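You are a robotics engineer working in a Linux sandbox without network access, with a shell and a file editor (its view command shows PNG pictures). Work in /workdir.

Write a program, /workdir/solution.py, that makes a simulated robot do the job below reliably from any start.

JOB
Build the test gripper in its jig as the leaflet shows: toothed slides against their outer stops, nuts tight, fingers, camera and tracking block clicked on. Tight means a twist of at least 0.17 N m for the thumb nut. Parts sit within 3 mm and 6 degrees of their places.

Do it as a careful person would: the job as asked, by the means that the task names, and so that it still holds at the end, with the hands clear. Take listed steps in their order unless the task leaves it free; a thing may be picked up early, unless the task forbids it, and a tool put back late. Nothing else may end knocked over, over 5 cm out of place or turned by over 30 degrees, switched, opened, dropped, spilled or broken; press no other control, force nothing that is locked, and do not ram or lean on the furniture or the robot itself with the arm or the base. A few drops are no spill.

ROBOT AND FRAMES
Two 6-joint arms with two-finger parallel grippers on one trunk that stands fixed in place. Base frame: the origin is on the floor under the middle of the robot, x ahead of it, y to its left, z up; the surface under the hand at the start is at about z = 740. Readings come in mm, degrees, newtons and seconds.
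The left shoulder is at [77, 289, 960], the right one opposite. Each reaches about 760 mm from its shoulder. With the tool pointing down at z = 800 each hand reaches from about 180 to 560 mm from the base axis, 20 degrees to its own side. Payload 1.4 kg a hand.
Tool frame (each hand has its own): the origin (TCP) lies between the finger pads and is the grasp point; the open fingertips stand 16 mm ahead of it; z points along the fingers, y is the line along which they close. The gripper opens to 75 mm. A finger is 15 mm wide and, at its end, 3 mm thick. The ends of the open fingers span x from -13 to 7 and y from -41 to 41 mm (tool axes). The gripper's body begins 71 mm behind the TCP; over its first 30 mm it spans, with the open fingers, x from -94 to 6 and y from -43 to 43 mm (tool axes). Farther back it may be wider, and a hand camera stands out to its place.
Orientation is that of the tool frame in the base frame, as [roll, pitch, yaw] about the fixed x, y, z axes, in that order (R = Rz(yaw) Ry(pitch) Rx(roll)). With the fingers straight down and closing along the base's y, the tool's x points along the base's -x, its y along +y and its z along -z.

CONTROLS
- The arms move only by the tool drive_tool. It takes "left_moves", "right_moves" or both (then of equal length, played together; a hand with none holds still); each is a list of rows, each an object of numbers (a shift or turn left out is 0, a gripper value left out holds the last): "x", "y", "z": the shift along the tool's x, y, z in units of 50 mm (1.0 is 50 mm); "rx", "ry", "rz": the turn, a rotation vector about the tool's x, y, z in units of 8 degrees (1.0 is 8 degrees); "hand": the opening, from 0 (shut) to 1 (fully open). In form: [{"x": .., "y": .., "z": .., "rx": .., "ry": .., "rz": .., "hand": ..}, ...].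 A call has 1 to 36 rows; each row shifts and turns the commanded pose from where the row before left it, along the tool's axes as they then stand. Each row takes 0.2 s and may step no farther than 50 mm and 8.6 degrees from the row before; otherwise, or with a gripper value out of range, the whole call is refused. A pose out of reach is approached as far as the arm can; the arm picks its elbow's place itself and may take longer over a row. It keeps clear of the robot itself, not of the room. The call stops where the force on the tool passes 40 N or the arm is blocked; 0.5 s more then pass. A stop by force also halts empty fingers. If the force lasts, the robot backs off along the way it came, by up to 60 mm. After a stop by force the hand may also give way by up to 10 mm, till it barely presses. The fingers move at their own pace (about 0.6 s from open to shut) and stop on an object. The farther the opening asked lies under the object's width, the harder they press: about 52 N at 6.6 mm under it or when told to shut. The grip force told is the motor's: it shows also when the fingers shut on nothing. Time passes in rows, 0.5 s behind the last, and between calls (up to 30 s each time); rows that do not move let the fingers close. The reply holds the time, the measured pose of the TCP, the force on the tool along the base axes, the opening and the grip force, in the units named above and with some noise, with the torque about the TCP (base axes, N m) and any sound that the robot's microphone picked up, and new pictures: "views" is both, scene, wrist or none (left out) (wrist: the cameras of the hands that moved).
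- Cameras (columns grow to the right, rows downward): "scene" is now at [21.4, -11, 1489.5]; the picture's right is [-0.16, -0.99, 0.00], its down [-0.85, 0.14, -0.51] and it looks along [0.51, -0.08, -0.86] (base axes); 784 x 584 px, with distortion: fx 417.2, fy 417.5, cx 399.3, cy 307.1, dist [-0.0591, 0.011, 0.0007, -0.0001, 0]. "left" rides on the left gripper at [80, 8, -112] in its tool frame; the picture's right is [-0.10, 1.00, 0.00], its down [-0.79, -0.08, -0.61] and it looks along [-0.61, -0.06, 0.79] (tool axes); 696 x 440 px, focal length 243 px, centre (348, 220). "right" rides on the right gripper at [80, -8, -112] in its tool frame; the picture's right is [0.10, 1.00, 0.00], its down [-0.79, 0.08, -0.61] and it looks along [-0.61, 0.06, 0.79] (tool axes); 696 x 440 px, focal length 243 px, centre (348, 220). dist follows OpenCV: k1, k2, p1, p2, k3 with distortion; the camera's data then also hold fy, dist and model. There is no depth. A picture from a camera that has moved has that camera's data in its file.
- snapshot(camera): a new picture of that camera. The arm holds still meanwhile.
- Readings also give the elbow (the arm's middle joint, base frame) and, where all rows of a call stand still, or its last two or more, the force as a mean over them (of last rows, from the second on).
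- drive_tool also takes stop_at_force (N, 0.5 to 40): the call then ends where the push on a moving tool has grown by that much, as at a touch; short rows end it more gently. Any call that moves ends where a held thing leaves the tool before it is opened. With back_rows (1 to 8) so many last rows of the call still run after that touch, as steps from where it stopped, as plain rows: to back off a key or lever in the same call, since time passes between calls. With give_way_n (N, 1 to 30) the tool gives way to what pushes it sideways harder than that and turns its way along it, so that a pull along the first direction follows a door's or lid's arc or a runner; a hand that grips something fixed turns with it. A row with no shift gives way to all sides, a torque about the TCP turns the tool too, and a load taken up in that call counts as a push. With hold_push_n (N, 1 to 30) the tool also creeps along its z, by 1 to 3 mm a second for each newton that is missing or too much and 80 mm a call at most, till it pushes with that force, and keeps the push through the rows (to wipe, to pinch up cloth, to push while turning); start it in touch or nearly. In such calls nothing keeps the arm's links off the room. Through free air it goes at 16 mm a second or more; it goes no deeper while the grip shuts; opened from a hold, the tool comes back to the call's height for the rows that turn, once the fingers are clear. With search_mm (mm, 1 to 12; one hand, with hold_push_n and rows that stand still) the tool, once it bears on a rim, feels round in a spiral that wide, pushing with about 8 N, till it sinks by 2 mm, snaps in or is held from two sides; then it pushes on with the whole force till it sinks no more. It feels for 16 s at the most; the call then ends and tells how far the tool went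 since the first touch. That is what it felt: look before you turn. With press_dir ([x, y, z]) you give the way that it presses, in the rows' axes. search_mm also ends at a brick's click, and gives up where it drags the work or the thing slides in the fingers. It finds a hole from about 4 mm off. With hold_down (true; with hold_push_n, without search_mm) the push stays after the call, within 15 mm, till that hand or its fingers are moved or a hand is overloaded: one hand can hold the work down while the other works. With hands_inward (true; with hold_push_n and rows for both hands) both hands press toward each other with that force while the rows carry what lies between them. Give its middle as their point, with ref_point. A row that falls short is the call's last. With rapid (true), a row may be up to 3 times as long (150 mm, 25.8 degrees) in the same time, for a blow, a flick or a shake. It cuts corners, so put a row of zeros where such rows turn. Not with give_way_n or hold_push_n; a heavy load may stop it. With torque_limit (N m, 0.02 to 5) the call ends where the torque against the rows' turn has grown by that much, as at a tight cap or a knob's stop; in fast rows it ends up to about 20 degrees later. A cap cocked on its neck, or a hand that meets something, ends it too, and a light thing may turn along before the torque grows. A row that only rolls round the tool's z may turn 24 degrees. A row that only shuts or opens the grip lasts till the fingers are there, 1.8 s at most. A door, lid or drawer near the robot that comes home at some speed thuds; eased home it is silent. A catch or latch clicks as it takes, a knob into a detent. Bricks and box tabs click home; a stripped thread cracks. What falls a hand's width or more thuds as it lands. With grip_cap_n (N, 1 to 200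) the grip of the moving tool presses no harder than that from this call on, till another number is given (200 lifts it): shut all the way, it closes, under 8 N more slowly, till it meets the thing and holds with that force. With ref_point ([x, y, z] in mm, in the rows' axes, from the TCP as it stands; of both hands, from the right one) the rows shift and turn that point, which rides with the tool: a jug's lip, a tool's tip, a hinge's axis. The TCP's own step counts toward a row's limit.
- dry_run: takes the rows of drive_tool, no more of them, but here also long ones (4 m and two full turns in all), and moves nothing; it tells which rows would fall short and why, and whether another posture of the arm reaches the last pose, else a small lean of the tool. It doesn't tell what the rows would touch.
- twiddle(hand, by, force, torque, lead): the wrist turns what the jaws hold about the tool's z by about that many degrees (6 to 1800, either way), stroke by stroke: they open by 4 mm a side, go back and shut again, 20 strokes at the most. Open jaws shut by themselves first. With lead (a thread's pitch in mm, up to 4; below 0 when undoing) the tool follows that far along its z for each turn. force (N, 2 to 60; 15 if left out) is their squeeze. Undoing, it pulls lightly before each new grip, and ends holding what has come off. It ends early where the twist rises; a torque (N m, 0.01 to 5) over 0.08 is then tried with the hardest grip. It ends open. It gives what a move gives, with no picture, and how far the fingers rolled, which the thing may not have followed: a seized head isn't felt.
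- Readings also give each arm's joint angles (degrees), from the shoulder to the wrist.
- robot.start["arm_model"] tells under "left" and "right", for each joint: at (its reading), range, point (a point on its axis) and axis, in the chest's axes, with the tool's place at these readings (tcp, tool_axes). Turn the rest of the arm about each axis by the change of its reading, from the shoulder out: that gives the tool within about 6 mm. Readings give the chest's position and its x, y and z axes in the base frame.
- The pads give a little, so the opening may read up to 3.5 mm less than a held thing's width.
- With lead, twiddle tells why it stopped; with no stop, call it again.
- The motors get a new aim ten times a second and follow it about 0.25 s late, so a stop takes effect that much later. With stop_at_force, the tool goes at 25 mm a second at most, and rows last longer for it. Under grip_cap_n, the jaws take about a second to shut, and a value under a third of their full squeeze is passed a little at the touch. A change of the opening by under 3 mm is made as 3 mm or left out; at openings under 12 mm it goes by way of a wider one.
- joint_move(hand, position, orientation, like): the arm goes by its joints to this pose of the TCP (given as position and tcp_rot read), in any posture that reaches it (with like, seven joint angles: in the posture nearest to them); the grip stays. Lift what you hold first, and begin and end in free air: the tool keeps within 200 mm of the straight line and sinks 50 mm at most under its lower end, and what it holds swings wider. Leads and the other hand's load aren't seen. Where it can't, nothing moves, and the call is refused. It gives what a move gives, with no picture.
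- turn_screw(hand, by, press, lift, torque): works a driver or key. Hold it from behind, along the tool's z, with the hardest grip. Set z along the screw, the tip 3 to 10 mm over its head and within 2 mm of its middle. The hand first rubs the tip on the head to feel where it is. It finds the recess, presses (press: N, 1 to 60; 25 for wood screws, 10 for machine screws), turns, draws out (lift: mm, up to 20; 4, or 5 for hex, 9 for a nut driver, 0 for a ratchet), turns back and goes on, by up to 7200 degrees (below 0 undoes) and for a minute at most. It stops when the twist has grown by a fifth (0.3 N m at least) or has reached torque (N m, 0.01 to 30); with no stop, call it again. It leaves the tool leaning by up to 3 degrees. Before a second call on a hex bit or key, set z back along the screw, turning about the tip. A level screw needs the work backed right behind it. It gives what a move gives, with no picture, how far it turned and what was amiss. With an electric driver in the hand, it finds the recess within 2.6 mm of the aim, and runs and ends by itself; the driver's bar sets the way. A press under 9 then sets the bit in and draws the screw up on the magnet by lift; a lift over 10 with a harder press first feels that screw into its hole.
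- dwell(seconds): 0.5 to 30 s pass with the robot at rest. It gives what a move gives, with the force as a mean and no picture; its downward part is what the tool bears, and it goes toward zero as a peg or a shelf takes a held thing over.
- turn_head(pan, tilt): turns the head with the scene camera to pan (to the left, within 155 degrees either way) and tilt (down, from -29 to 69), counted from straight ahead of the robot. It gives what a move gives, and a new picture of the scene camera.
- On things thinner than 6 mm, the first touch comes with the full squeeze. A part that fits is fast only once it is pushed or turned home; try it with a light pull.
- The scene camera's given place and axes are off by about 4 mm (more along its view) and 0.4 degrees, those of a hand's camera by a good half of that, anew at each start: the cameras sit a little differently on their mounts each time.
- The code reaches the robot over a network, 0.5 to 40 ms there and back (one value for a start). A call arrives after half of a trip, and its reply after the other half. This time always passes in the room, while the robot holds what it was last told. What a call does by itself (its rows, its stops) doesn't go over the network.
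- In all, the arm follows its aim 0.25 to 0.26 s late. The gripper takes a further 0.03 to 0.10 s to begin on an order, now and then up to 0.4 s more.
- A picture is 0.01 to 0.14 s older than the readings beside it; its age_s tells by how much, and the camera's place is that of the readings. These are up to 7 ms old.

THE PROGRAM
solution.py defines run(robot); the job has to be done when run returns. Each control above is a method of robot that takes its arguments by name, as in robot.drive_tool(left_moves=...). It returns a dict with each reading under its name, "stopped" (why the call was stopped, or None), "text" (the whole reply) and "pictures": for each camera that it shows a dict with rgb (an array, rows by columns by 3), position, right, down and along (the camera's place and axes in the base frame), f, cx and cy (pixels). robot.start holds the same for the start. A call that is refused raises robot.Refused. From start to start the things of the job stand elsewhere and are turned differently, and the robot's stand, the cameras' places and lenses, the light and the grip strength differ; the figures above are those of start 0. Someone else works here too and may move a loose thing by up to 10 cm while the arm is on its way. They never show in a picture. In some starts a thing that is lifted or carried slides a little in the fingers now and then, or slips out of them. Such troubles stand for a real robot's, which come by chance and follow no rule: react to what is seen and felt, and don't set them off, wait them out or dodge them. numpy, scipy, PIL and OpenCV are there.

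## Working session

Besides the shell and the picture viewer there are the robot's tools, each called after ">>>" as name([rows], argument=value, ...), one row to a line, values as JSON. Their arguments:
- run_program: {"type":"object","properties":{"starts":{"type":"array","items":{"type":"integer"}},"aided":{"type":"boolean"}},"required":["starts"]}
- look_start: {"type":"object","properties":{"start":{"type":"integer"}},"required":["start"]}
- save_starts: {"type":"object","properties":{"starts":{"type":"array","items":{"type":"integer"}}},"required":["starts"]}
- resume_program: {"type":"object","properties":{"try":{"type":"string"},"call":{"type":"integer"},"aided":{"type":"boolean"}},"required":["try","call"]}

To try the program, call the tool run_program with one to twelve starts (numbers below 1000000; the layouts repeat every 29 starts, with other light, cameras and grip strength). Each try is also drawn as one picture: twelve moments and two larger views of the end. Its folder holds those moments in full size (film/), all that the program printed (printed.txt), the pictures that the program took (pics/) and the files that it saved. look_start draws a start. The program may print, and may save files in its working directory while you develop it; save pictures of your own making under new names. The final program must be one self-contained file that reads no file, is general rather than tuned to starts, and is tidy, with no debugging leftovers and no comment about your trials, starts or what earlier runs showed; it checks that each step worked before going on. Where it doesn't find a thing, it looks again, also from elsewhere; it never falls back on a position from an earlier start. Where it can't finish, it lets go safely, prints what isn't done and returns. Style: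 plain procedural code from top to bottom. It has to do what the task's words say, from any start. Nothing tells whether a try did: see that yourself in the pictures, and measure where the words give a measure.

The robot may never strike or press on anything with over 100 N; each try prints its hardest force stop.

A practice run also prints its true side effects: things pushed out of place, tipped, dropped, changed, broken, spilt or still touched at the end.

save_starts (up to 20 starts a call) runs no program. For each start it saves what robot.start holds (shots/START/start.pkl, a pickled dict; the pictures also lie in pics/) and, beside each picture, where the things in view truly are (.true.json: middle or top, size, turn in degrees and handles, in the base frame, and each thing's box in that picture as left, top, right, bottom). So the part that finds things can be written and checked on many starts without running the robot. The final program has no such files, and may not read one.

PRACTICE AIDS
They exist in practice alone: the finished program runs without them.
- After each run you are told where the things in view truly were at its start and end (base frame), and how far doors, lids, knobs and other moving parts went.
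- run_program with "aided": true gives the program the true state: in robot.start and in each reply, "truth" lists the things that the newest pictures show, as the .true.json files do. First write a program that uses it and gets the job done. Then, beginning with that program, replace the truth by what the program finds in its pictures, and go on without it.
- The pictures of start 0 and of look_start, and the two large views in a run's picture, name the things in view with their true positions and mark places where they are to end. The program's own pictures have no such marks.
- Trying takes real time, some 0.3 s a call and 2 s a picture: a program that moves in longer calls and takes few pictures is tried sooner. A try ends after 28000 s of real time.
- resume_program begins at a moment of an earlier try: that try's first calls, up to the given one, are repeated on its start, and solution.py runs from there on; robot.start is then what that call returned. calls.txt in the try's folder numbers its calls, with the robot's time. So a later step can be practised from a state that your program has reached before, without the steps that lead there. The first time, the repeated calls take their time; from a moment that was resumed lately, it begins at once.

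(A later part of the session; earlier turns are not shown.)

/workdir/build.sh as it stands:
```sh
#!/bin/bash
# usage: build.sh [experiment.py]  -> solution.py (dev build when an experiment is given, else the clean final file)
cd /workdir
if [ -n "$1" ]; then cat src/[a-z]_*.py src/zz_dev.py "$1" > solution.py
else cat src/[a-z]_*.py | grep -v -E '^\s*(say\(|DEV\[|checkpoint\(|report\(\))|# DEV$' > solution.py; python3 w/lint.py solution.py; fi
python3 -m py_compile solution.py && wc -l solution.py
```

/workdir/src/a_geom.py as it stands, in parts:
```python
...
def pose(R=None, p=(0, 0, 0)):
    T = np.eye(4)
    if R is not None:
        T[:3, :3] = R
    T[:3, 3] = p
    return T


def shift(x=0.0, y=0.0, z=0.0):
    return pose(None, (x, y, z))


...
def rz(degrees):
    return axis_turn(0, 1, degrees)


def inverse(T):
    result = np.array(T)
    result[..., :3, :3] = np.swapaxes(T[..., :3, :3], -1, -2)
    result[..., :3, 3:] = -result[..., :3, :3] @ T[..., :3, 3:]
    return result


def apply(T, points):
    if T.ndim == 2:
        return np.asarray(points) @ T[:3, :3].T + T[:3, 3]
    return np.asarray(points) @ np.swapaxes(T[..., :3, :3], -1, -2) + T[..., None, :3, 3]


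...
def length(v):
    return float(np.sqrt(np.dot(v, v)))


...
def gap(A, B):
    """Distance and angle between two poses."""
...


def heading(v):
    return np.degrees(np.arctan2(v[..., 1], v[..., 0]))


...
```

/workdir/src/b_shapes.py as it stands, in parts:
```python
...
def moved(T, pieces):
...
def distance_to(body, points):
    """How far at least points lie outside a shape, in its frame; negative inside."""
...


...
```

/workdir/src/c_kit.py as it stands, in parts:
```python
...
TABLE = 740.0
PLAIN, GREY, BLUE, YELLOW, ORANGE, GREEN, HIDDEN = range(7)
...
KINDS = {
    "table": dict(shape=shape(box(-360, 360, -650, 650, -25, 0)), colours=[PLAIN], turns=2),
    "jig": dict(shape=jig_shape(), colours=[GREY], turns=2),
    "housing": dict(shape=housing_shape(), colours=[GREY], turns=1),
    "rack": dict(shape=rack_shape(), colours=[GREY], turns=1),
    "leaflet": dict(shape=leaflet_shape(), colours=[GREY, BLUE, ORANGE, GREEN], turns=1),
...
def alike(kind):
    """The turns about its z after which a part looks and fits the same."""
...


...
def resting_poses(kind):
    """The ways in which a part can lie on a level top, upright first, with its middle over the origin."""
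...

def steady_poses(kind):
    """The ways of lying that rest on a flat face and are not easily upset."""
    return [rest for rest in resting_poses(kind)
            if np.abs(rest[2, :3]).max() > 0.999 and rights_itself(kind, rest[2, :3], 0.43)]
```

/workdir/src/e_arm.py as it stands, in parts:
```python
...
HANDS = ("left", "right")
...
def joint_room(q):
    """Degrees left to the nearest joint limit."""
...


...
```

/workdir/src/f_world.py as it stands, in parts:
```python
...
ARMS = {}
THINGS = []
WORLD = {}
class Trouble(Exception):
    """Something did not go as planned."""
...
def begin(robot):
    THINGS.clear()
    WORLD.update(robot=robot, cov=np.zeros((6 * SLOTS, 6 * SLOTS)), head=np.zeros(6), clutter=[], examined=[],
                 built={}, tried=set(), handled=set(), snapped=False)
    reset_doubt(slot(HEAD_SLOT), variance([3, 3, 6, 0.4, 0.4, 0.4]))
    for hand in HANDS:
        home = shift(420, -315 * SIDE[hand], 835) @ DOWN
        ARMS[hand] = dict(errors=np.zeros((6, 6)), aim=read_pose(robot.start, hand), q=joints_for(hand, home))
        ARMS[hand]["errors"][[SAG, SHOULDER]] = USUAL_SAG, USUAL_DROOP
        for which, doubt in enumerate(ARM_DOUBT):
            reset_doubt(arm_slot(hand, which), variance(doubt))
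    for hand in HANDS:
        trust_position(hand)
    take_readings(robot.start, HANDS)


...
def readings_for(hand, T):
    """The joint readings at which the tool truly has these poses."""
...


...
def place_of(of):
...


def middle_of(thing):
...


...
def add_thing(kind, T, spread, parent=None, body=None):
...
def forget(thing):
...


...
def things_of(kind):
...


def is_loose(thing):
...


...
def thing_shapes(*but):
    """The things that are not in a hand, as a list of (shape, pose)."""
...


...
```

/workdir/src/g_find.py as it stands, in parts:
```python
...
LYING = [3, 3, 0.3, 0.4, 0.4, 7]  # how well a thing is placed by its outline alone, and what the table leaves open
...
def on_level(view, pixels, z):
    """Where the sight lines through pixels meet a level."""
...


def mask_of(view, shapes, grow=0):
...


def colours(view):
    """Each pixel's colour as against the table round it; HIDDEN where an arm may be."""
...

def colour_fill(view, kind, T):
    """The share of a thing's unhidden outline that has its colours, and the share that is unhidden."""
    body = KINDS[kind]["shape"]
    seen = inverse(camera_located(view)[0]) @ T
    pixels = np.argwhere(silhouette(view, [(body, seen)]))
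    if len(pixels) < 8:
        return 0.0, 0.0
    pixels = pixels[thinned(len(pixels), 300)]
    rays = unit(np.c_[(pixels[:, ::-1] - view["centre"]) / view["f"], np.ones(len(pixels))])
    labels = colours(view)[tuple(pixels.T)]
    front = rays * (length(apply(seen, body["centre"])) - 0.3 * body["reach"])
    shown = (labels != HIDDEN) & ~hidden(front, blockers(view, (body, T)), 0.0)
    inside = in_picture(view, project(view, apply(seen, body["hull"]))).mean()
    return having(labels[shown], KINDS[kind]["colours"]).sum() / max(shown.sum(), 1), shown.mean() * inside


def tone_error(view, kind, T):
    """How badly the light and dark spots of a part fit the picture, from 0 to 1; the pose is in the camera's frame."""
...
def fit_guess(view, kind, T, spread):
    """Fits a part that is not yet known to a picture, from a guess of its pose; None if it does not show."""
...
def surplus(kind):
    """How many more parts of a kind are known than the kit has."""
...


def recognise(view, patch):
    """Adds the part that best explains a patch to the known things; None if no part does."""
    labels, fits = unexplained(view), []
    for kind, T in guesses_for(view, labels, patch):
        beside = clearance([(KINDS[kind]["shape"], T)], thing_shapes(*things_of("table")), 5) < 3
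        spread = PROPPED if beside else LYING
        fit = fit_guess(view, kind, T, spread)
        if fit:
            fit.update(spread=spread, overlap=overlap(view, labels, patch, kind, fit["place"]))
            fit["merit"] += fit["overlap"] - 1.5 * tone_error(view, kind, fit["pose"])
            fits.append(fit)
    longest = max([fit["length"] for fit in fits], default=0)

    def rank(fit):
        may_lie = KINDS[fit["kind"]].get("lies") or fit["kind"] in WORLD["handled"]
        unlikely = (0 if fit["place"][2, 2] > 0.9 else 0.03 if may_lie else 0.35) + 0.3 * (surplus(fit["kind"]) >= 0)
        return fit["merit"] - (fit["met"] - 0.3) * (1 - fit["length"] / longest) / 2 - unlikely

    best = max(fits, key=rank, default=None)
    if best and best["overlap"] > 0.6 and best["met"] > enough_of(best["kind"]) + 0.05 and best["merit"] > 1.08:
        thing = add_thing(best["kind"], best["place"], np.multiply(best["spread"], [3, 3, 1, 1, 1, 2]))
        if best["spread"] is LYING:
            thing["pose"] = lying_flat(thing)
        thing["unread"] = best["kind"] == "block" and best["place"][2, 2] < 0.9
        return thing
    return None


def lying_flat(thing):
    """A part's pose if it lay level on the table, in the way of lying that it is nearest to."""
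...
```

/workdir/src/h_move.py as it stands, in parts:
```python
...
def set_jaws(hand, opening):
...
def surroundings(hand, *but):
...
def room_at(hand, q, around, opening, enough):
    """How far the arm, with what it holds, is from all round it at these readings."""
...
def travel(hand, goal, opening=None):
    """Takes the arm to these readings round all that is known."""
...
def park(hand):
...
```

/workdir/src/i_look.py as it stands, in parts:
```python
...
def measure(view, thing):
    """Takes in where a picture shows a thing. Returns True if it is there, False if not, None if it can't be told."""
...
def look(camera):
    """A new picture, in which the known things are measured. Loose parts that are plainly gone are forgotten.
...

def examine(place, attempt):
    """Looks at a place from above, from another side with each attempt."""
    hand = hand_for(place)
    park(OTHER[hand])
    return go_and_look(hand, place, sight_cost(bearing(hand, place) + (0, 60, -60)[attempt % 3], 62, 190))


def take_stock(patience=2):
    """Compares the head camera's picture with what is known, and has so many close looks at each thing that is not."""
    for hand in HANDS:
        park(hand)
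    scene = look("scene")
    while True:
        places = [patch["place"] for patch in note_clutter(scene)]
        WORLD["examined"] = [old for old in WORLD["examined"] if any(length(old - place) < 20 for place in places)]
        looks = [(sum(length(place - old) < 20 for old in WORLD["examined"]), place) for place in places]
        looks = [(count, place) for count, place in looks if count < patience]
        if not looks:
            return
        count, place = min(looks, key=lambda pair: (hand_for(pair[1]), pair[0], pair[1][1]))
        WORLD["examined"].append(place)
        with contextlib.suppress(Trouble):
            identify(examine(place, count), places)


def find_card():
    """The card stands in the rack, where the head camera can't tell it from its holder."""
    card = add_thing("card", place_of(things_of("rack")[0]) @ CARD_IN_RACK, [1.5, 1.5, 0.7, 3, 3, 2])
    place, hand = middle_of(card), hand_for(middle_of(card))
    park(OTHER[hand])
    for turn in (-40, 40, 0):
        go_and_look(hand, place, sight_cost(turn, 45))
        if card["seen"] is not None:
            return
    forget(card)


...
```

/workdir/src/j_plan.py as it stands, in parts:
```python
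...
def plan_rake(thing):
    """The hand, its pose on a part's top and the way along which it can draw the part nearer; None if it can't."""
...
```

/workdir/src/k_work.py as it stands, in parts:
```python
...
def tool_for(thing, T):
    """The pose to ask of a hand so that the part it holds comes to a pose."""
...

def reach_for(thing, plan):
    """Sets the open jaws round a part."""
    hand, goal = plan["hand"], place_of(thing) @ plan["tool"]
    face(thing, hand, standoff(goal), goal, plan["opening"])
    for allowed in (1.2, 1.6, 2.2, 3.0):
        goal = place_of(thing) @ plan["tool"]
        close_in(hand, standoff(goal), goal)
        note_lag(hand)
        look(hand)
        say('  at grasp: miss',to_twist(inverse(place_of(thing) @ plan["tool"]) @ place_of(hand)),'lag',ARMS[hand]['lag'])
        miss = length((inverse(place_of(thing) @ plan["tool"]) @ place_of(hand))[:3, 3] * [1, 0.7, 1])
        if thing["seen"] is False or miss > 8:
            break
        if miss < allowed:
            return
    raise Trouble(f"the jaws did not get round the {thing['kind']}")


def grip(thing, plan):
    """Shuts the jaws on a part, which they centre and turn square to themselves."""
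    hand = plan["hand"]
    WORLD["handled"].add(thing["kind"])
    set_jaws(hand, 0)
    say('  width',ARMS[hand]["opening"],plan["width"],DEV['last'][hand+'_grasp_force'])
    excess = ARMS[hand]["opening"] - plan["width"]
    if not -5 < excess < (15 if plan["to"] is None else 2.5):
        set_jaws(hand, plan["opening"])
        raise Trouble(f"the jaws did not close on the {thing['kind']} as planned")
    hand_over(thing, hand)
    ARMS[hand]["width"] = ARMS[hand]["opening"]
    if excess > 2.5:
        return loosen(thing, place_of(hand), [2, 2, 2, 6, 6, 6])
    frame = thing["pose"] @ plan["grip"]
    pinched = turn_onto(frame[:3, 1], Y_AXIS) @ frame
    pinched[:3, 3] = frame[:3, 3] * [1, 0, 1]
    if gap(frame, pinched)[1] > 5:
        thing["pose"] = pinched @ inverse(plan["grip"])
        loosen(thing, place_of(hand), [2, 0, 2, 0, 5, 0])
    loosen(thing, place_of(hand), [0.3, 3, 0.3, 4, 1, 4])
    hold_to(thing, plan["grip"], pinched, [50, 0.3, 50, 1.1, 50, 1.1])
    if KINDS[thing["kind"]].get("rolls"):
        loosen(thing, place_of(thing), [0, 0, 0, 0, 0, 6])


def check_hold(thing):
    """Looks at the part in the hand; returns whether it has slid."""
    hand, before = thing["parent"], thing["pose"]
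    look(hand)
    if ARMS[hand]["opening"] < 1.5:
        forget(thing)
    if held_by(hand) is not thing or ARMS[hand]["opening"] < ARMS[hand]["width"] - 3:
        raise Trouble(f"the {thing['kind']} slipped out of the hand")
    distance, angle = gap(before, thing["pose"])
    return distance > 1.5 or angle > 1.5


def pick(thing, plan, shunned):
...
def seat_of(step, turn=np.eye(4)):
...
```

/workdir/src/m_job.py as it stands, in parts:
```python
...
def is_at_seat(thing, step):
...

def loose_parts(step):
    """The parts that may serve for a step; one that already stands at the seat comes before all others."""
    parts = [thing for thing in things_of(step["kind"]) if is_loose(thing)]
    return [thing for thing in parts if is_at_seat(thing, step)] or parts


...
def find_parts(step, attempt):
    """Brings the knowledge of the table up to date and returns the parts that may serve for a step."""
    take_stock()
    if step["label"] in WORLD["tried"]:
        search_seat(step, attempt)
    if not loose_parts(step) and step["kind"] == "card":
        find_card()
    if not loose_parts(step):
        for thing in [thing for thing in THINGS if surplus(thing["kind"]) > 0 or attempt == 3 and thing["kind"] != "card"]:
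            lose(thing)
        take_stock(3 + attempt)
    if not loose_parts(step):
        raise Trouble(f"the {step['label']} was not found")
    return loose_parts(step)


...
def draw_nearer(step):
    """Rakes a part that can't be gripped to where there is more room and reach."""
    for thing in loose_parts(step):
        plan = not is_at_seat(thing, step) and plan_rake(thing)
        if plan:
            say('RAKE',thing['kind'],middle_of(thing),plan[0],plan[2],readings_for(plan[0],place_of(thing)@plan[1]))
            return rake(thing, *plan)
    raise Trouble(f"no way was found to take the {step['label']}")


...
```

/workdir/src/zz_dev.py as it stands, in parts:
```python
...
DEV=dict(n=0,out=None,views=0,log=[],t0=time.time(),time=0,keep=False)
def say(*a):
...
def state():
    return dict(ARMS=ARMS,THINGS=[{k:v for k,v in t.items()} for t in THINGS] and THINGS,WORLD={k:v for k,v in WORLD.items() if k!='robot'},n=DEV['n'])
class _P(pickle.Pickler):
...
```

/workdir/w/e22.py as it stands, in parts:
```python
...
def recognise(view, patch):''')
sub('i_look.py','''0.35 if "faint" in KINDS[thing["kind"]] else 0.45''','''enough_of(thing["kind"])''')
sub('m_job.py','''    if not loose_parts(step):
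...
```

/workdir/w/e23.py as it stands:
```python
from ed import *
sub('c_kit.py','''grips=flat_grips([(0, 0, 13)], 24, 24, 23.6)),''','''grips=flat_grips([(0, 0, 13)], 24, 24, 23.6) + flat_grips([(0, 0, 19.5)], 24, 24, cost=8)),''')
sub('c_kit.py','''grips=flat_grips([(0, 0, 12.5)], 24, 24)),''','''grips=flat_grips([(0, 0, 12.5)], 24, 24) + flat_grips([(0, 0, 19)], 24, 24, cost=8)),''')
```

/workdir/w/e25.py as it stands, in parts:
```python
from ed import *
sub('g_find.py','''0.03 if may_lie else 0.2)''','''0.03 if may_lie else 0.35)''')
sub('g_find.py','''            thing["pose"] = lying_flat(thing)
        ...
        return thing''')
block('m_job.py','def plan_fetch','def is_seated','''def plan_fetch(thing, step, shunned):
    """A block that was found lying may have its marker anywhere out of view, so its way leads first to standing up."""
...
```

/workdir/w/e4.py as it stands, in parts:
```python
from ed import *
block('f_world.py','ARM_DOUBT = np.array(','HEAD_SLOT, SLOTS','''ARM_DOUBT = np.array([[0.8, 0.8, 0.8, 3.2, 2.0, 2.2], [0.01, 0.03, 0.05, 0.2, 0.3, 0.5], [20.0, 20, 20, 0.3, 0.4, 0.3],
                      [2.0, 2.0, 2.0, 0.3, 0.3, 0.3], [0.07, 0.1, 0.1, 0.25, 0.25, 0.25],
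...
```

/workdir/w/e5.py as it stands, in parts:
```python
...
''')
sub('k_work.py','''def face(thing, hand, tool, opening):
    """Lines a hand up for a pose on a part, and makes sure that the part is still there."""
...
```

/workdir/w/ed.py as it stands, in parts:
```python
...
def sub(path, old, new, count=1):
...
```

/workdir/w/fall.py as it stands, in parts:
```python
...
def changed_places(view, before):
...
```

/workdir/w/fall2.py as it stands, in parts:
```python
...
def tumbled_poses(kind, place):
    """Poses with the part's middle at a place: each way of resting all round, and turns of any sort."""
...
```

```bash
cd /workdir && df -h /workdir | tail -1; du -sh runs; cd w && python3 - <<'E'
from ed import *
sub('a_geom.py','''def heading(v):''','''def turns_between(first, second):
    """The angle between each of the first poses and each of the second."""
    return np.degrees(np.arccos(np.clip(np.einsum("aij,bij->ab", first[:, :3, :3], second[:, :3, :3]) / 2 - 0.5, -1, 1)))


def heading(v):''')
sub('c_kit.py','''def steady_poses(kind):''','''def tumbled_poses(kind):
    """All clearly different turns of a part about its middle, beginning with those in which it can lie."""
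    turns = [rz(yaw) @ rest for rest in resting_poses(kind) for yaw in range(0, 360, 24)]
    kept = turns[:1]
    for T in turns + [pose(R) for R in Rotation.random(600, 0).as_matrix()]:
        if turns_between(np.array(kept), T @ alike(kind)).min() > 20:
            kept.append(T)
    return np.array([shift(*-apply(T, KINDS[kind]["shape"]["centre"])) @ T for T in kept])


def steady_poses(kind):''')
sub('f_world.py','handled=set()','handled={}')
sub('k_work.py','''    hand = plan["hand"]
    WORLD["handled"].add(thing["kind"])''','''    hand = plan["hand"]
    note_handling(thing)''')
sub('k_work.py','''    WORLD["handled"].add(thing["kind"])''','''    note_handling(thing)''')
sub('k_work.py','''def reach_for(thing, plan):''','''def note_handling(thing):
    """Keeps the head camera's last picture from before a kind of part is first moved."""
    WORLD["handled"].setdefault(thing["kind"], WORLD["picture"])


def reach_for(thing, plan):''')
sub('k_work.py','''    distance, angle = gap(before, thing["pose"])
''','''    distance, angle = gap(before, thing["pose"])
    if thing["kind"] == "nut" and angle > 3:
        raise Trouble("the nut has turned in the jaws, and its tilt can't be told from above")
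''')
sub('i_look.py','''    scene = look("scene")
    while True:''','''    scene = look("scene")
    WORLD["picture"] = scene["rgb"]
    while True:''')
sub('g_find.py','''        thing = add_thing(best["kind"], best["place"], np.multiply(best["spread"], [3, 3, 1, 1, 1, 2]))
        if best["spread"] is LYING:
            thing["pose"] = lying_flat(thing)
        thing["unread"] = best["kind"] == "block" and best["place"][2, 2] < 0.9
        return thing
    return None
''','''        thing = add_part(best, np.multiply(best["spread"], [3, 3, 1, 1, 1, 2]))
        if best["spread"] is LYING:
            thing["pose"] = lying_flat(thing)
        return thing
    return None


def add_part(fit, spread):
    """Adds a fitted part to the known things. The marker of a block that does not stand counts as unread."""
    thing = add_thing(fit["kind"], fit["place"], spread)
    thing["unread"] = fit["kind"] == "block" and fit["place"][2, 2] < 0.9
    return thing
''')
sub('g_find.py','''def colour_fill(view, kind, T):''','''def changed_places(view, kind):
    """Where something unknown has come to lie since parts of a kind were first moved, largest change first."""
    now, then = (np.log(cv2.GaussianBlur(rgb.astype(np.float32), (0, 0), 1.2) + 10)
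                 for rgb in (view["rgb"], WORLD["handled"][kind]))
    known = [(thing["shape"], place_of(thing)) for thing in THINGS if is_loose(thing) or thing["kind"] == kind]
    labels = colours(view)
    changed = np.abs(now - then - np.median(now - then, (0, 1))).max(2) > 0.12
    changed &= view["table"] & (labels != HIDDEN) & ~mask_of(view, known, 3)
    _, parts, stats, middles = cv2.connectedComponentsWithStats(changed.astype(np.uint8))
    places = []
    for i in 1 + np.argsort(-stats[1:, cv2.CC_STAT_AREA]):
        if stats[i, cv2.CC_STAT_AREA] > 15 and (labels[parts == i] != PLAIN).mean() > 0.15:
            line = on_level(view, middles[i], TABLE + np.arange(130.0, 0, -2)[:, None])
            room = np.min([distance_to(body, apply(inverse(T), line)) for body, T in thing_shapes()], 0)
            places.append(line[np.argmax(room < 9)])
    return places


def colour_fill(view, kind, T):''')
sub('i_look.py','''def find_card():''','''def find_fallen(kind, attempt):
    """Seeks a part that may lie anyhow on the work or on another thing: two views choose its pose, a third tests it."""
    for hand in HANDS:
        park(hand)
    for place in changed_places(look("scene"), kind)[:2]:
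        fits = [dict(place=T, score=0) for T in shift(*place) @ tumbled_poses(kind)]
        for side, spread in enumerate(([6, 6, 6, 9, 9, 9], [3, 3, 3, 5, 5, 5])):
            view = examine(place, attempt + side, 48)
            pairs = [(old["score"], fit_guess(view, kind, old["place"], spread)) for old in fits]
            fits = [dict(fit, score=score + fit["merit"] + colour_fill(view, kind, fit["place"])[0] / 2
                         - tone_error(view, kind, fit["pose"])) for score, fit in pairs if fit]
            fits = sorted(fits, key=lambda fit: -fit["score"])[:20]
            say('  fallen',place,[(round(f['met'],2),round(f['score'],2),f['place'][:3,2].round(1)) for f in fits[:4]])
        if fits:
            thing = add_part(fits[0], [3, 3, 3, 5, 5, 5])
            if measure(view, thing) and examine(middle_of(thing), attempt + 2, 48) and thing["seen"]:
                say('  FOUND fallen',middle_of(thing),thing['met'],DEV['last'].get('truth') and [t for t in DEV['last']['truth']][:0])
                return
            forget(thing)


def find_card():''')
sub('i_look.py','''def examine(place, attempt):''','''def examine(place, attempt, slope=62):''')
sub('i_look.py','''(0, 60, -60)[attempt % 3], 62, 190))''','''(0, 60, -60)[attempt % 3], slope, 190))''')
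sub('m_job.py','''def loose_parts(step):
    """The parts that may serve for a step; one that already stands at the seat comes before all others."""
    parts = [thing for thing in things_of(step["kind"]) if is_loose(thing)]
    return [thing for thing in parts if is_at_seat(thing, step)] or parts
''','''def is_on_work(thing):
    lowest = apply(place_of(thing), thing["shape"]["hull"])[:, 2].min()
    return lowest > TABLE + 15 and length((middle_of(thing) - middle_of(WORLD["housing"]))[:2]) < 90


def loose_parts(step):
    """The parts that may serve for a step; one that is already at the seat or on the work comes before all others."""
    parts = [thing for thing in things_of(step["kind"]) if is_loose(thing)]
    return [thing for thing in parts if is_at_seat(thing, step)] or list(filter(is_on_work, parts)) or parts
''')
sub('m_job.py','''    if not loose_parts(step) and step["kind"] == "card":
        find_card()
''','''    if not loose_parts(step) and step["kind"] == "card":
        find_card()
    if surplus(step["kind"]) < 0 and step["kind"] in WORLD["handled"]:
        find_fallen(step["kind"], attempt)
''')
sub('m_job.py','''plan = not is_at_seat(thing, step) and plan_rake(thing)''','''plan = not is_at_seat(thing, step) and not is_on_work(thing) and plan_rake(thing)''')
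sub('zz_dev.py','''WORLD={k:v for k,v in WORLD.items() if k!='robot'}''','''WORLD=dict({k:v for k,v in WORLD.items() if k!='robot'},handled={k:(v if k==list(WORLD['handled'])[-1] else None) for k,v in WORLD['handled'].items()})''')
E
cd .. && cat > x/sab.py <<'E'
_put_in=put_in
def put_in(thing,step,plan):
    rng=DEV.setdefault('rng',np.random.default_rng(int(WORLD['picture'].sum())))
    done=DEV.setdefault('sab',set())
    if step['label'] not in done and rng.random()<SAB.get(step['kind'],0.5):
        done.add(step['label']); hand=thing['parent']; turn=alike(step['kind'])[plan['seat']]
        for _ in range(20):
            off=rng.uniform(-1,1,2)*[25,40]; near=tool_for(thing,shift(*off,step['entry']+rng.uniform(12,45))@seat_of(step,turn))
            q=readings_for(hand,near)
            if joint_room(q)>5 and room_at(hand,q,surroundings(hand),min(75,ARMS[hand]['opening']+14),10)>6:
                travel(hand,q); set_jaws(hand,min(75,ARMS[hand]['opening']+14)); forget(thing); say('SABOTAGE',step['label'],off)
                raise Trouble('SABOTAGE '+step['label'])
    done.add(step['label'])
    return _put_in(thing,step,plan)
SAB=dict(servo=0.3,card=0.3,deck=0.3)
E
cat x/full.py >> x/sab.py; ./build.sh x/sab.py
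```

```text
/dev/vda        252G   11G   71G  13% /
8.5G	runs
2836 solution.py
```

>>> run_program(starts=[0,2,3,4,5,7,9,11])

```text
start 0: the program ran to its end; ended at 2232 s after 1182 calls; force stops 0; side effects: none; picture: runs/056_start0/film.png
truly, at the start (base frame, mm): servo motor middle [341.0, -209.0, 766.0], turned 135.0 degrees; driver card middle [615.0, -264.0, 762.0], turned -90.0 degrees; guide deck middle [688.0, 214.0, 752.0], turned -138.0 degrees; brass pinion middle [502.0, 133.0, 749.0], turned -148.0 degrees; toothed slide middle [422.0, -191.0, 753.0], turned 32.0 degrees; toothed slide middle [359.0, -365.0, 753.0], turned -116.0 degrees; slotted cover middle [396.0, 163.0, 748.0], turned 18.0 degrees; rubber fingertip middle [346.0, -150.0, 749.0], turned -43.0 degrees; rubber fingertip middle [670.0, -91.0, 749.0], turned -125.0 degrees; thumb nut middle [460.0, -68.0, 748.0], turned -145.0 degrees; gripper finger middle [545.0, -303.0, 748.0], turned -102.0 degrees; thumb nut middle [387.0, -92.0, 748.0], turned 98.0 degrees; gripper finger middle [538.0, -441.0, 748.0], turned 98.0 degrees; wrist camera middle [475.0, -410.0, 752.0], turned 175.0 degrees; tracking block middle [491.0, 211.0, 752.0], turned 39.0 degrees; tennis ball middle [389.0, 310.0, 777.0], turned -92.0 degrees
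truly, at the end (base frame, mm): guide deck middle [544.0, -70.0, 786.0], turned -90.0 degrees; brass pinion middle [544.0, -70.0, 800.0], turned 90.0 degrees; toothed slide middle [553.0, -53.0, 804.0], turned 90.0 degrees; slotted cover middle [545.0, -70.0, 807.0], turned -90.0 degrees; rubber fingertip middle [545.0, -99.0, 853.0], turned -90.0 degrees; rubber fingertip middle [545.0, -41.0, 853.0], turned -90.0 degrees; thumb nut middle [507.0, -70.0, 812.0], turned 167.0 degrees; gripper finger middle [545.0, -107.0, 832.0], turned -90.0 degrees; thumb nut middle [583.0, -70.0, 812.0], turned -75.0 degrees; gripper finger middle [545.0, -34.0, 832.0], turned 90.0 degrees; wrist camera middle [544.0, -140.0, 789.0], turned -91.0 degrees; tracking block middle [545.0, 0.0, 786.0], turned -91.0 degrees; tennis ball middle [389.0, 310.0, 777.0], turned -92.0 degrees; small grey dish middle [389.0, 310.0, 750.0], turned -92.0 degrees

start 2: the program ran to its end; ended at 619 s after 318 calls; force stops 0; side effects: none; picture: runs/056_start2/film.png
truly, at the start (base frame, mm): servo motor middle [365.0, 228.0, 766.0], turned 83.0 degrees; driver card middle [615.0, -264.0, 762.0], turned -90.0 degrees; guide deck middle [408.0, 48.0, 752.0], turned 68.0 degrees; brass pinion middle [417.0, 338.0, 749.0], turned 13.0 degrees; toothed slide middle [496.0, -272.0, 753.0], turned 32.0 degrees; toothed slide middle [527.0, -416.0, 753.0], turned 123.0 degrees; slotted cover middle [619.0, 89.0, 748.0], turned 177.0 degrees; rubber fingertip middle [415.0, -243.0, 749.0], turned -100.0 degrees; rubber fingertip middle [424.0, -130.0, 749.0], turned -11.0 degrees; thumb nut middle [461.0, -173.0, 748.0], turned -161.0 degrees; gripper finger middle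 [599.0, -358.0, 753.0], turned 131.0 degrees; thumb nut middle [344.0, -147.0, 748.0], turned 63.0 degrees; gripper finger middle [639.0, -411.0, 751.0], turned -86.0 degrees; wrist camera middle [453.0, -332.0, 752.0], turned 14.0 degrees; tracking block middle [364.0, 171.0, 752.0], turned 165.0 degrees; gripper housing middle [545.0, -70.0, 779.0], turned -90.0 degrees
truly, at the end (base frame, mm): guide deck middle [544.0, -70.0, 787.0], turned 90.0 degrees; brass pinion middle [544.0, -70.0, 800.0], turned 91.0 degrees; toothed slide middle [552.0, -52.0, 804.0], turned 90.0 degrees; toothed slide middle [702.0, -11.0, 753.0], turned -1.0 degrees; slotted cover middle [617.0, 90.0, 748.0], turned 177.0 degrees; rubber fingertip middle [415.0, -243.0, 749.0], turned -100.0 degrees; rubber fingertip middle [424.0, -130.0, 749.0], turned -11.0 degrees; thumb nut middle [461.0, -173.0, 748.0], turned -161.0 degrees; gripper finger middle [599.0, -358.0, 753.0], turned 131.0 degrees; thumb nut middle [344.0, -147.0, 748.0], turned 63.0 degrees; gripper finger middle [639.0, -411.0, 751.0], turned -86.0 degrees; wrist camera middle [453.0, -332.0, 752.0], turned 14.0 degrees; tracking block middle [364.0, 171.0, 752.0], turned 165.0 degrees; tennis ball middle [535.0, 351.0, 777.0], turned -71.0 degrees; small grey dish middle [535.0, 351.0, 750.0], turned -71.0 degrees

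start 3: the program ran to its end; ended at 2373 s after 1232 calls; force stops 0; side effects: none; picture: runs/056_start3/film.png
truly, at the start (base frame, mm): servo motor middle [418.0, 111.0, 766.0], turned -140.0 degrees; driver card middle [565.0, -214.0, 762.0], turned -90.0 degrees; guide deck middle [627.0, 260.0, 752.0], turned -88.0 degrees; brass pinion middle [381.0, 397.0, 749.0], turned 154.0 degrees; toothed slide middle [344.0, -213.0, 753.0], turned -127.0 degrees; toothed slide middle [475.0, -385.0, 753.0], turned 127.0 degrees; slotted cover middle [657.0, 12.0, 748.0], turned -166.0 degrees; rubber fingertip middle [303.0, -356.0, 749.0], turned 104.0 degrees; rubber fingertip middle [504.0, -180.0, 749.0], turned 42.0 degrees; thumb nut middle [357.0, -26.0, 748.0], turned 100.0 degrees; gripper finger middle [630.0, -277.0, 748.0], turned -140.0 degrees; thumb nut middle [404.0, -127.0, 748.0], turned 81.0 degrees; gripper finger middle [631.0, -385.0, 748.0], turned -155.0 degrees; wrist camera middle [412.0, -317.0, 752.0], turned -179.0 degrees; tracking block middle [396.0, 51.0, 752.0], turned -112.0 degrees; tennis ball middle [491.0, 393.0, 777.0], turned -86.0 degrees
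truly, at the end (base frame, mm): guide deck middle [495.0, -20.0, 786.0], turned -90.0 degrees; toothed slide middle [487.0, -37.0, 804.0], turned -92.0 degrees; toothed slide middle [503.0, -4.0, 804.0], turned 90.0 degrees; slotted cover middle [495.0, -20.0, 807.0], turned -90.0 degrees; rubber fingertip middle [303.0, -356.0, 749.0], turned 104.0 degrees; rubber fingertip middle [504.0, -180.0, 749.0], turned 42.0 degrees; thumb nut middle [375.0, -30.0, 748.0], turned -4.0 degrees; gripper finger middle [630.0, -277.0, 748.0], turned -140.0 degrees; thumb nut middle [533.0, -20.0, 812.0], turned -48.0 degrees; gripper finger middle [631.0, -385.0, 748.0], turned -155.0 degrees; wrist camera middle [412.0, -317.0, 752.0], turned -179.0 degrees; tracking block middle [396.0, 51.0, 752.0], turned -112.0 degrees; tennis ball middle [491.0, 393.0, 777.0], turned -86.0 degrees; small grey dish middle [491.0, 393.0, 750.0], turned -86.0 degrees

start 4: the program ran to its end; ended at 2275 s after 1175 calls; force stops 0; side effects: none; picture: runs/056_start4/film.png
truly, at the start (base frame, mm): servo motor middle [398.0, 325.0, 766.0], turned 130.0 degrees; driver card middle [565.0, -214.0, 762.0], turned -90.0 degrees; guide deck middle [390.0, 194.0, 752.0], turned 175.0 degrees; brass pinion middle [398.0, 17.0, 749.0], turned -144.0 degrees; toothed slide middle [317.0, -224.0, 753.0], turned -52.0 degrees; toothed slide middle [363.0, -319.0, 753.0], turned -130.0 degrees; slotted cover middle [585.0, 319.0, 748.0], turned -101.0 degrees; rubber fingertip middle [356.0, -60.0, 749.0], turned -71.0 degrees; rubber fingertip middle [487.0, -145.0, 749.0], turned 166.0 degrees; thumb nut middle [402.0, 84.0, 748.0], turned -171.0 degrees; gripper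 finger middle [650.0, -240.0, 748.0], turned -37.0 degrees; thumb nut middle [386.0, -109.0, 748.0], turned 133.0 degrees; gripper finger middle [645.0, -349.0, 748.0], turned -144.0 degrees; wrist camera middle [457.0, -285.0, 752.0], turned 100.0 degrees; tracking block middle [490.0, 186.0, 752.0], turned -5.0 degrees; gripper housing middle [495.0, -20.0, 779.0], turned -90.0 degrees
truly, at the end (base frame, mm): guide deck middle [495.0, -21.0, 786.0], turned 90.0 degrees; brass pinion middle [495.0, -21.0, 800.0], turned 91.0 degrees; toothed slide middle [503.0, -4.0, 804.0], turned 90.0 degrees; slotted cover middle [495.0, -20.0, 807.0], turned -90.0 degrees; rubber fingertip middle [496.0, -50.0, 853.0], turned -90.0 degrees; rubber fingertip middle [485.0, -4.0, 817.0], turned -117.0 degrees; thumb nut middle [457.0, -21.0, 812.0], turned -93.0 degrees; gripper finger middle [495.0, 15.0, 832.0], turned 91.0 degrees; thumb nut middle [533.0, -20.0, 812.0], turned 156.0 degrees; gripper finger middle [495.0, -57.0, 832.0], turned -90.0 degrees; wrist camera middle [495.0, -91.0, 789.0], turned -90.0 degrees; tracking block middle [495.0, 49.0, 786.0], turned -90.0 degrees; tennis ball middle [441.0, 434.0, 777.0], turned -67.0 degrees; small grey dish middle [441.0, 434.0, 750.0], turned -67.0 degrees

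start 5: the program ran to its end; ended at 3256 s after 1797 calls; force stops 0; side effects: none; picture: runs/056_start5/film.png
truly, at the start (base frame, mm): servo motor middle [357.0, 282.0, 766.0], turned 46.0 degrees; driver card middle [615.0, -164.0, 762.0], turned -90.0 degrees; guide deck middle [397.0, 137.0, 752.0], turned -97.0 degrees; brass pinion middle [529.0, 306.0, 749.0], turned 125.0 degrees; toothed slide middle [465.0, -190.0, 753.0], turned -30.0 degrees; toothed slide middle [458.0, -353.0, 753.0], turned -41.0 degrees; slotted cover middle [698.0, 6.0, 748.0], turned 87.0 degrees; rubber fingertip middle [681.0, -160.0, 749.0], turned 62.0 degrees; rubber fingertip middle [441.0, -127.0, 749.0], turned 42.0 degrees; thumb nut middle [327.0, 43.0, 748.0], turned 162.0 degrees; gripper finger middle [600.0, -241.0, 753.0], turned 3.0 degrees; thumb nut middle [434.0, -5.0, 748.0], turned -15.0 degrees; gripper finger middle [660.0, -387.0, 748.0], turned 82.0 degrees; wrist camera middle [396.0, -272.0, 752.0], turned -157.0 degrees; tracking block middle [484.0, 163.0, 752.0], turned -60.0 degrees; tennis ball middle [485.0, 417.0, 777.0], turned -83.0 degrees
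truly, at the end (base frame, mm): guide deck middle [545.0, 30.0, 786.0], turned -90.0 degrees; brass pinion middle [545.0, 30.0, 800.0], turned 0.0 degrees; toothed slide middle [553.0, 48.0, 804.0], turned 90.0 degrees; toothed slide middle [537.0, 14.0, 804.0], turned -90.0 degrees; slotted cover middle [545.0, 30.0, 807.0], turned 90.0 degrees; rubber fingertip middle [545.0, 59.0, 853.0], turned 89.0 degrees; rubber fingertip middle [545.0, 2.0, 853.0], turned -89.0 degrees; thumb nut middle [583.0, 30.0, 812.0], turned -166.0 degrees; gripper finger middle [545.0, -5.0, 832.0], turned -89.0 degrees; thumb nut middle [507.0, 30.0, 812.0], turned -161.0 degrees; gripper finger middle [545.0, 67.0, 832.0], turned 89.0 degrees; wrist camera middle [545.0, -40.0, 789.0], turned -90.0 degrees; tracking block middle [545.0, 100.0, 786.0], turned -90.0 degrees; tennis ball middle [485.0, 417.0, 777.0], turned -83.0 degrees; small grey dish middle [485.0, 417.0, 750.0], turned -83.0 degrees

start 7: the program ran to its end; ended at 1804 s after 1050 calls; force stops 0; side effects: none; picture: runs/056_start7/film.png
truly, at the start (base frame, mm): servo motor middle [410.0, 266.0, 766.0], turned 144.0 degrees; driver card middle [565.0, -114.0, 762.0], turned -90.0 degrees; guide deck middle [614.0, 108.0, 752.0], turned -178.0 degrees; brass pinion middle [301.0, 342.0, 749.0], turned -109.0 degrees; toothed slide middle [316.0, -185.0, 753.0], turned 109.0 degrees; toothed slide middle [480.0, -221.0, 753.0], turned 143.0 degrees; slotted cover middle [566.0, 319.0, 748.0], turned 152.0 degrees; rubber fingertip middle [564.0, -302.0, 749.0], turned -49.0 degrees; rubber fingertip middle [398.0, 120.0, 749.0], turned -105.0 degrees; thumb nut middle [351.0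, 216.0, 748.0], turned 121.0 degrees; gripper finger middle [584.0, -193.0, 753.0], turned -138.0 degrees; thumb nut middle [309.0, 21.0, 748.0], turned 144.0 degrees; gripper finger middle [443.0, -293.0, 748.0], turned -127.0 degrees; wrist camera middle [384.0, -175.0, 752.0], turned -144.0 degrees; tracking block middle [471.0, 278.0, 752.0], turned -2.0 degrees; tennis ball middle [452.0, 521.0, 777.0], turned -75.0 degrees
truly, at the end (base frame, mm): guide deck middle [495.0, 80.0, 786.0], turned 90.0 degrees; brass pinion middle [495.0, 80.0, 800.0], turned -91.0 degrees; toothed slide middle [503.0, 96.0, 804.0], turned 90.0 degrees; toothed slide middle [341.0, -74.0, 748.0], turned 22.0 degrees; slotted cover middle [566.0, 319.0, 748.0], turned 152.0 degrees; rubber fingertip middle [564.0, -302.0, 749.0], turned -49.0 degrees; rubber fingertip middle [393.0, 120.0, 749.0], turned -99.0 degrees; thumb nut middle [351.0, 216.0, 748.0], turned 121.0 degrees; gripper finger middle [584.0, -193.0, 753.0], turned -138.0 degrees; thumb nut middle [309.0, 21.0, 748.0], turned 144.0 degrees; gripper finger middle [443.0, -293.0, 748.0], turned -127.0 degrees; wrist camera middle [382.0, -186.0, 752.0], turned -120.0 degrees; tracking block middle [471.0, 278.0, 752.0], turned -2.0 degrees; tennis ball middle [452.0, 521.0, 777.0], turned -75.0 degrees; small grey dish middle [452.0, 521.0, 750.0], turned -75.0 degrees

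start 9: the program ran to its end; ended at 1940 s after 1022 calls; force stops 0; side effects: none; picture: runs/056_start9/film.png
truly, at the start (base frame, mm): servo motor middle [438.0, -235.0, 766.0], turned -25.0 degrees; driver card middle [565.0, -264.0, 762.0], turned -90.0 degrees; guide deck middle [469.0, 96.0, 752.0], turned -86.0 degrees; brass pinion middle [328.0, -101.0, 749.0], turned 42.0 degrees; toothed slide middle [367.0, -304.0, 753.0], turned 114.0 degrees; toothed slide middle [284.0, -337.0, 753.0], turned 54.0 degrees; slotted cover middle [650.0, 74.0, 748.0], turned 18.0 degrees; rubber fingertip middle [386.0, -374.0, 749.0], turned 65.0 degrees; rubber fingertip middle [435.0, -183.0, 749.0], turned 39.0 degrees; thumb nut middle [382.0, 128.0, 748.0], turned -71.0 degrees; gripper finger middle [448.0, -323.0, 748.0], turned 170.0 degrees; thumb nut middle [398.0, -102.0, 748.0], turned -69.0 degrees; gripper finger middle [676.0, -265.0, 748.0], turned -106.0 degrees; wrist camera middle [370.0, -222.0, 752.0], turned -119.0 degrees; tracking block middle [376.0, 182.0, 752.0], turned 79.0 degrees; tennis ball middle [378.0, 360.0, 777.0], turned -70.0 degrees
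truly, at the end (base frame, mm): guide deck middle [494.0, -70.0, 786.0], turned -90.0 degrees; brass pinion middle [495.0, -71.0, 800.0], turned 0.0 degrees; toothed slide middle [502.0, -54.0, 804.0], turned 90.0 degrees; toothed slide middle [487.0, -87.0, 804.0], turned -90.0 degrees; slotted cover middle [337.0, 1.0, 748.0], turned 180.0 degrees; rubber fingertip middle [386.0, -374.0, 749.0], turned 65.0 degrees; rubber fingertip middle [435.0, -183.0, 749.0], turned 39.0 degrees; thumb nut middle [382.0, 128.0, 748.0], turned -71.0 degrees; gripper finger middle [448.0, -323.0, 748.0], turned 170.0 degrees; thumb nut middle [398.0, -102.0, 748.0], turned -69.0 degrees; gripper finger middle [676.0, -265.0, 748.0], turned -106.0 degrees; wrist camera middle [370.0, -222.0, 752.0], turned -119.0 degrees; tracking block middle [376.0, 182.0, 752.0], turned 79.0 degrees; tennis ball middle [378.0, 360.0, 777.0], turned -70.0 degrees; small grey dish middle [378.0, 360.0, 750.0], turned -70.0 degrees

start 11: the program ran to its end; ended at 1626 s after 1014 calls; force stops 0; side effects: none; picture: runs/056_start11/film.png
truly, at the start (base frame, mm): servo motor middle [414.0, 273.0, 766.0], turned -104.0 degrees; driver card middle [565.0, -214.0, 762.0], turned -90.0 degrees; guide deck middle [335.0, 138.0, 752.0], turned -1.0 degrees; brass pinion middle [348.0, 280.0, 749.0], turned 106.0 degrees; toothed slide middle [377.0, -130.0, 753.0], turned -156.0 degrees; toothed slide middle [352.0, -249.0, 753.0], turned -67.0 degrees; slotted cover middle [553.0, 194.0, 748.0], turned -125.0 degrees; rubber fingertip middle [402.0, -218.0, 749.0], turned -5.0 degrees; rubber fingertip middle [661.0, -173.0, 749.0], turned -158.0 degrees;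 thumb nut middle [344.0, -8.0, 748.0], turned 50.0 degrees; gripper finger middle [490.0, -204.0, 748.0], turned 157.0 degrees; thumb nut middle [313.0, -67.0, 748.0], turned -89.0 degrees; gripper finger middle [610.0, -419.0, 748.0], turned -7.0 degrees; wrist camera middle [461.0, -313.0, 752.0], turned -72.0 degrees; tracking block middle [445.0, 198.0, 752.0], turned -135.0 degrees; gripper housing middle [495.0, -20.0, 779.0], turned -90.0 degrees
truly, at the end (base frame, mm): guide deck middle [495.0, -21.0, 786.0], turned 90.0 degrees; brass pinion middle [495.0, -20.0, 800.0], turned 89.0 degrees; toothed slide middle [361.0, 106.0, 748.0], turned 23.0 degrees; toothed slide middle [503.0, -4.0, 804.0], turned 90.0 degrees; slotted cover middle [553.0, 194.0, 748.0], turned -125.0 degrees; rubber fingertip middle [402.0, -218.0, 749.0], turned -5.0 degrees; rubber fingertip middle [661.0, -173.0, 749.0], turned -158.0 degrees; thumb nut middle [344.0, -8.0, 748.0], turned 50.0 degrees; gripper finger middle [490.0, -204.0, 748.0], turned 157.0 degrees; thumb nut middle [313.0, -67.0, 748.0], turned -89.0 degrees; gripper finger middle [610.0, -419.0, 748.0], turned -7.0 degrees; wrist camera middle [461.0, -313.0, 752.0], turned -72.0 degrees; tracking block middle [445.0, 198.0, 752.0], turned -135.0 degrees; tennis ball middle [584.0, 431.0, 777.0], turned -61.0 degrees; small grey dish middle [584.0, 431.0, 750.0], turned -61.0 degrees
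```

```bash
cd /workdir; for d in runs/056_start*; do echo "== $d"; grep -a 'PRINT\|Traceback\|Error\|FOUND' $d/out.txt | grep -av 'is in place' | sed -E 's/ t[0-9]+ r[0-9]+\]/]/; s/PRINT (Trouble: )?//; s/; the commanded pose.*//; s/ None$//' | cut -c1-100; done
```

```text
== runs/056_start0
[155] SABOTAGE pinion.
[171] the pinion was not found.
[183]   FOUND fallen [550.44 -42.24 804.01] 0.47784552212012843
[196] the jaws did not close on the pinion as planned.
[263] the pinion does not go in.
[319] SABOTAGE left slide.
[403] SABOTAGE cover.
[796] SABOTAGE tracking block.
[1000] SABOTAGE right finger.
[1068] SABOTAGE left fingertip.
[1128] the tip is not where it was.
[1181] The gripper is built.
== runs/056_start11
[105] SABOTAGE driver card.
[192] SABOTAGE pinion.
[204]   FOUND fallen [472.6    3.85 808.73] 0.6834171006350664
[241] SABOTAGE left slide.
[363] the left arm was stopped: stopped in row 3 (left hand): the held thing left the tool
[475] the right slide could not be brought into a fit hold.
[584] the right slide could not be brought into a fit hold.
[689] the right slide could not be brought into a fit hold.
[797] the right slide could not be brought into a fit hold.
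[905] the right slide could not be brought into a fit hold.
[1013] the right slide could not be brought into a fit hold.
[1013] Stopped, as too many tries have failed. Not done: right slide, cover, far thumb nut, near thu
== runs/056_start2
[196] SABOTAGE left slide.
[238] the jaws did not close on the slide as planned.
[252] the jaws did not close on the slide as planned.
[264] the jaws did not close on the slide as planned.
[276] the jaws did not close on the slide as planned.
[288] the jaws did not close on the slide as planned.
[302] the jaws did not close on the slide as planned.
[316] the jaws did not close on the slide as planned.
[316] Stopped, as too many tries have failed. Not done: right slide, cover, far thumb nut, near thum
== runs/056_start3
[97] SABOTAGE driver card.
[117]   FOUND fallen [511.92   7.82 777.06] 0.6636879937344494
[117] no way was found to take the driver card.
[132]   FOUND fallen [511.98   7.59 776.66] 0.6627470400103679
[220] SABOTAGE pinion.
[236]   FOUND fallen [510.67 -57.3  808.47] 0.6352530060240451
[350] SABOTAGE far thumb nut.
[366]   FOUND fallen [515.55  -3.69 811.94] 0.7893523394948028
[564] SABOTAGE near thumb nut.
[682] the near thumb nut could not be brought into a fit hold.
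[752] no way was found to take the near thumb nut.
[871] the near thumb nut could not be brought into a fit hold.
[984] the near thumb nut could not be brought into a fit hold.
[1104] the near thumb nut could not be brought into a fit hold.
[1231] the near thumb nut could not be brought into a fit hold.
[1231] Stopped, as too many tries have failed. Not done: near thumb nut, tracking block, wrist camer
== runs/056_start4
[193] SABOTAGE pinion.
[205]   FOUND fallen [505.32   3.99 804.17] 0.6603222303039045
[210] the pinion is not where it was.
[222]   FOUND fallen [505.     4.13 805.45] 0.5100633146566422
[263] SABOTAGE left slide.
[279]   FOUND fallen [495.4  -39.83 819.71] 0.6792235635782063
[319] SABOTAGE right slide.
[357] SABOTAGE cover.
[597] SABOTAGE near thumb nut.
[609]   FOUND fallen [472.73 -14.16 812.34] 0.7536116215118447
[772] SABOTAGE tracking block.
[844] SABOTAGE wrist camera.
[1015] SABOTAGE left fingertip.
[1075]   FOUND fallen [496.31   8.72 851.82] 0.7506699528518739
[1090] SABOTAGE right fingertip.
[1174] The gripper is built.
== runs/056_start5
[92] SABOTAGE servo.
[108]   FOUND fallen [533.62  42.82 783.18] 0.5747601319327572
[221] SABOTAGE pinion.
[233]   FOUND fallen [532.63  35.31 805.25] 0.6546033829109492
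[271] SABOTAGE left slide.
[379] SABOTAGE far thumb nut.
[611] the jaws did not close on the nut as planned.
[896] SABOTAGE tracking block.
[1079] SABOTAGE left finger.
[1095]   FOUND fallen [575.86  33.56 832.18] 0.7842939701724583
[1180] SABOTAGE right finger.
[1249] SABOTAGE left fingertip.
[1360] the left fingertip does not go in.
[1469] the left fingertip does not go in.
[1581] the left fingertip does not go in.
[1690] the left fingertip does not go in.
[1750] SABOTAGE right fingertip.
[1796] The gripper is built.
== runs/056_start7
[71] SABOTAGE servo.
[88]   FOUND fallen [497.59  69.94 789.12] 0.545939677737389
[88] no way was found to take the servo.
[100]   FOUND fallen [493.65  53.4  795.93] 0.6240073643510897
[177] SABOTAGE guide deck.
[209] the right arm was stopped: stopped in row 7 (right hand): the held thing left the tool
[264] SABOTAGE pinion.
[276]   FOUND fallen [502.48 105.82 800.63] 0.6031141001078899
[318] SABOTAGE left slide.
[330]   FOUND fallen [474.21  50.93 813.03] 0.6546437834577993
[366] SABOTAGE right slide.
[477] the right slide could not be brought into a fit hold.
[590] the right slide could not be brought into a fit hold.
[704] the right slide could not be brought into a fit hold.
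[818] the right slide could not be brought into a fit hold.
[933] the right slide could not be brought into a fit hold.
[1048] the right slide could not be brought into a fit hold.
[1048] Stopped, as too many tries have failed. Not done: right slide, cover, far thumb nut, near thu
== runs/056_start9
[128] the right arm was stopped: stopped in row 5 (right hand): the held thing left the tool
[176] SABOTAGE pinion.
[220] SABOTAGE right slide.
[286] SABOTAGE cover.
[408] the cover could not be brought into a fit hold.
[528] the cover could not be brought into a fit hold.
[648] the left arm was stopped: stopped in row 10 (left hand): the held thing left the tool
[770] the cover could not be brought into a fit hold.
[897] the cover could not be brought into a fit hold.
[1021] the cover could not be brought into a fit hold.
[1021] Stopped, as too many tries have failed. Not done: cover, far thumb nut, near thumb nut, track
```

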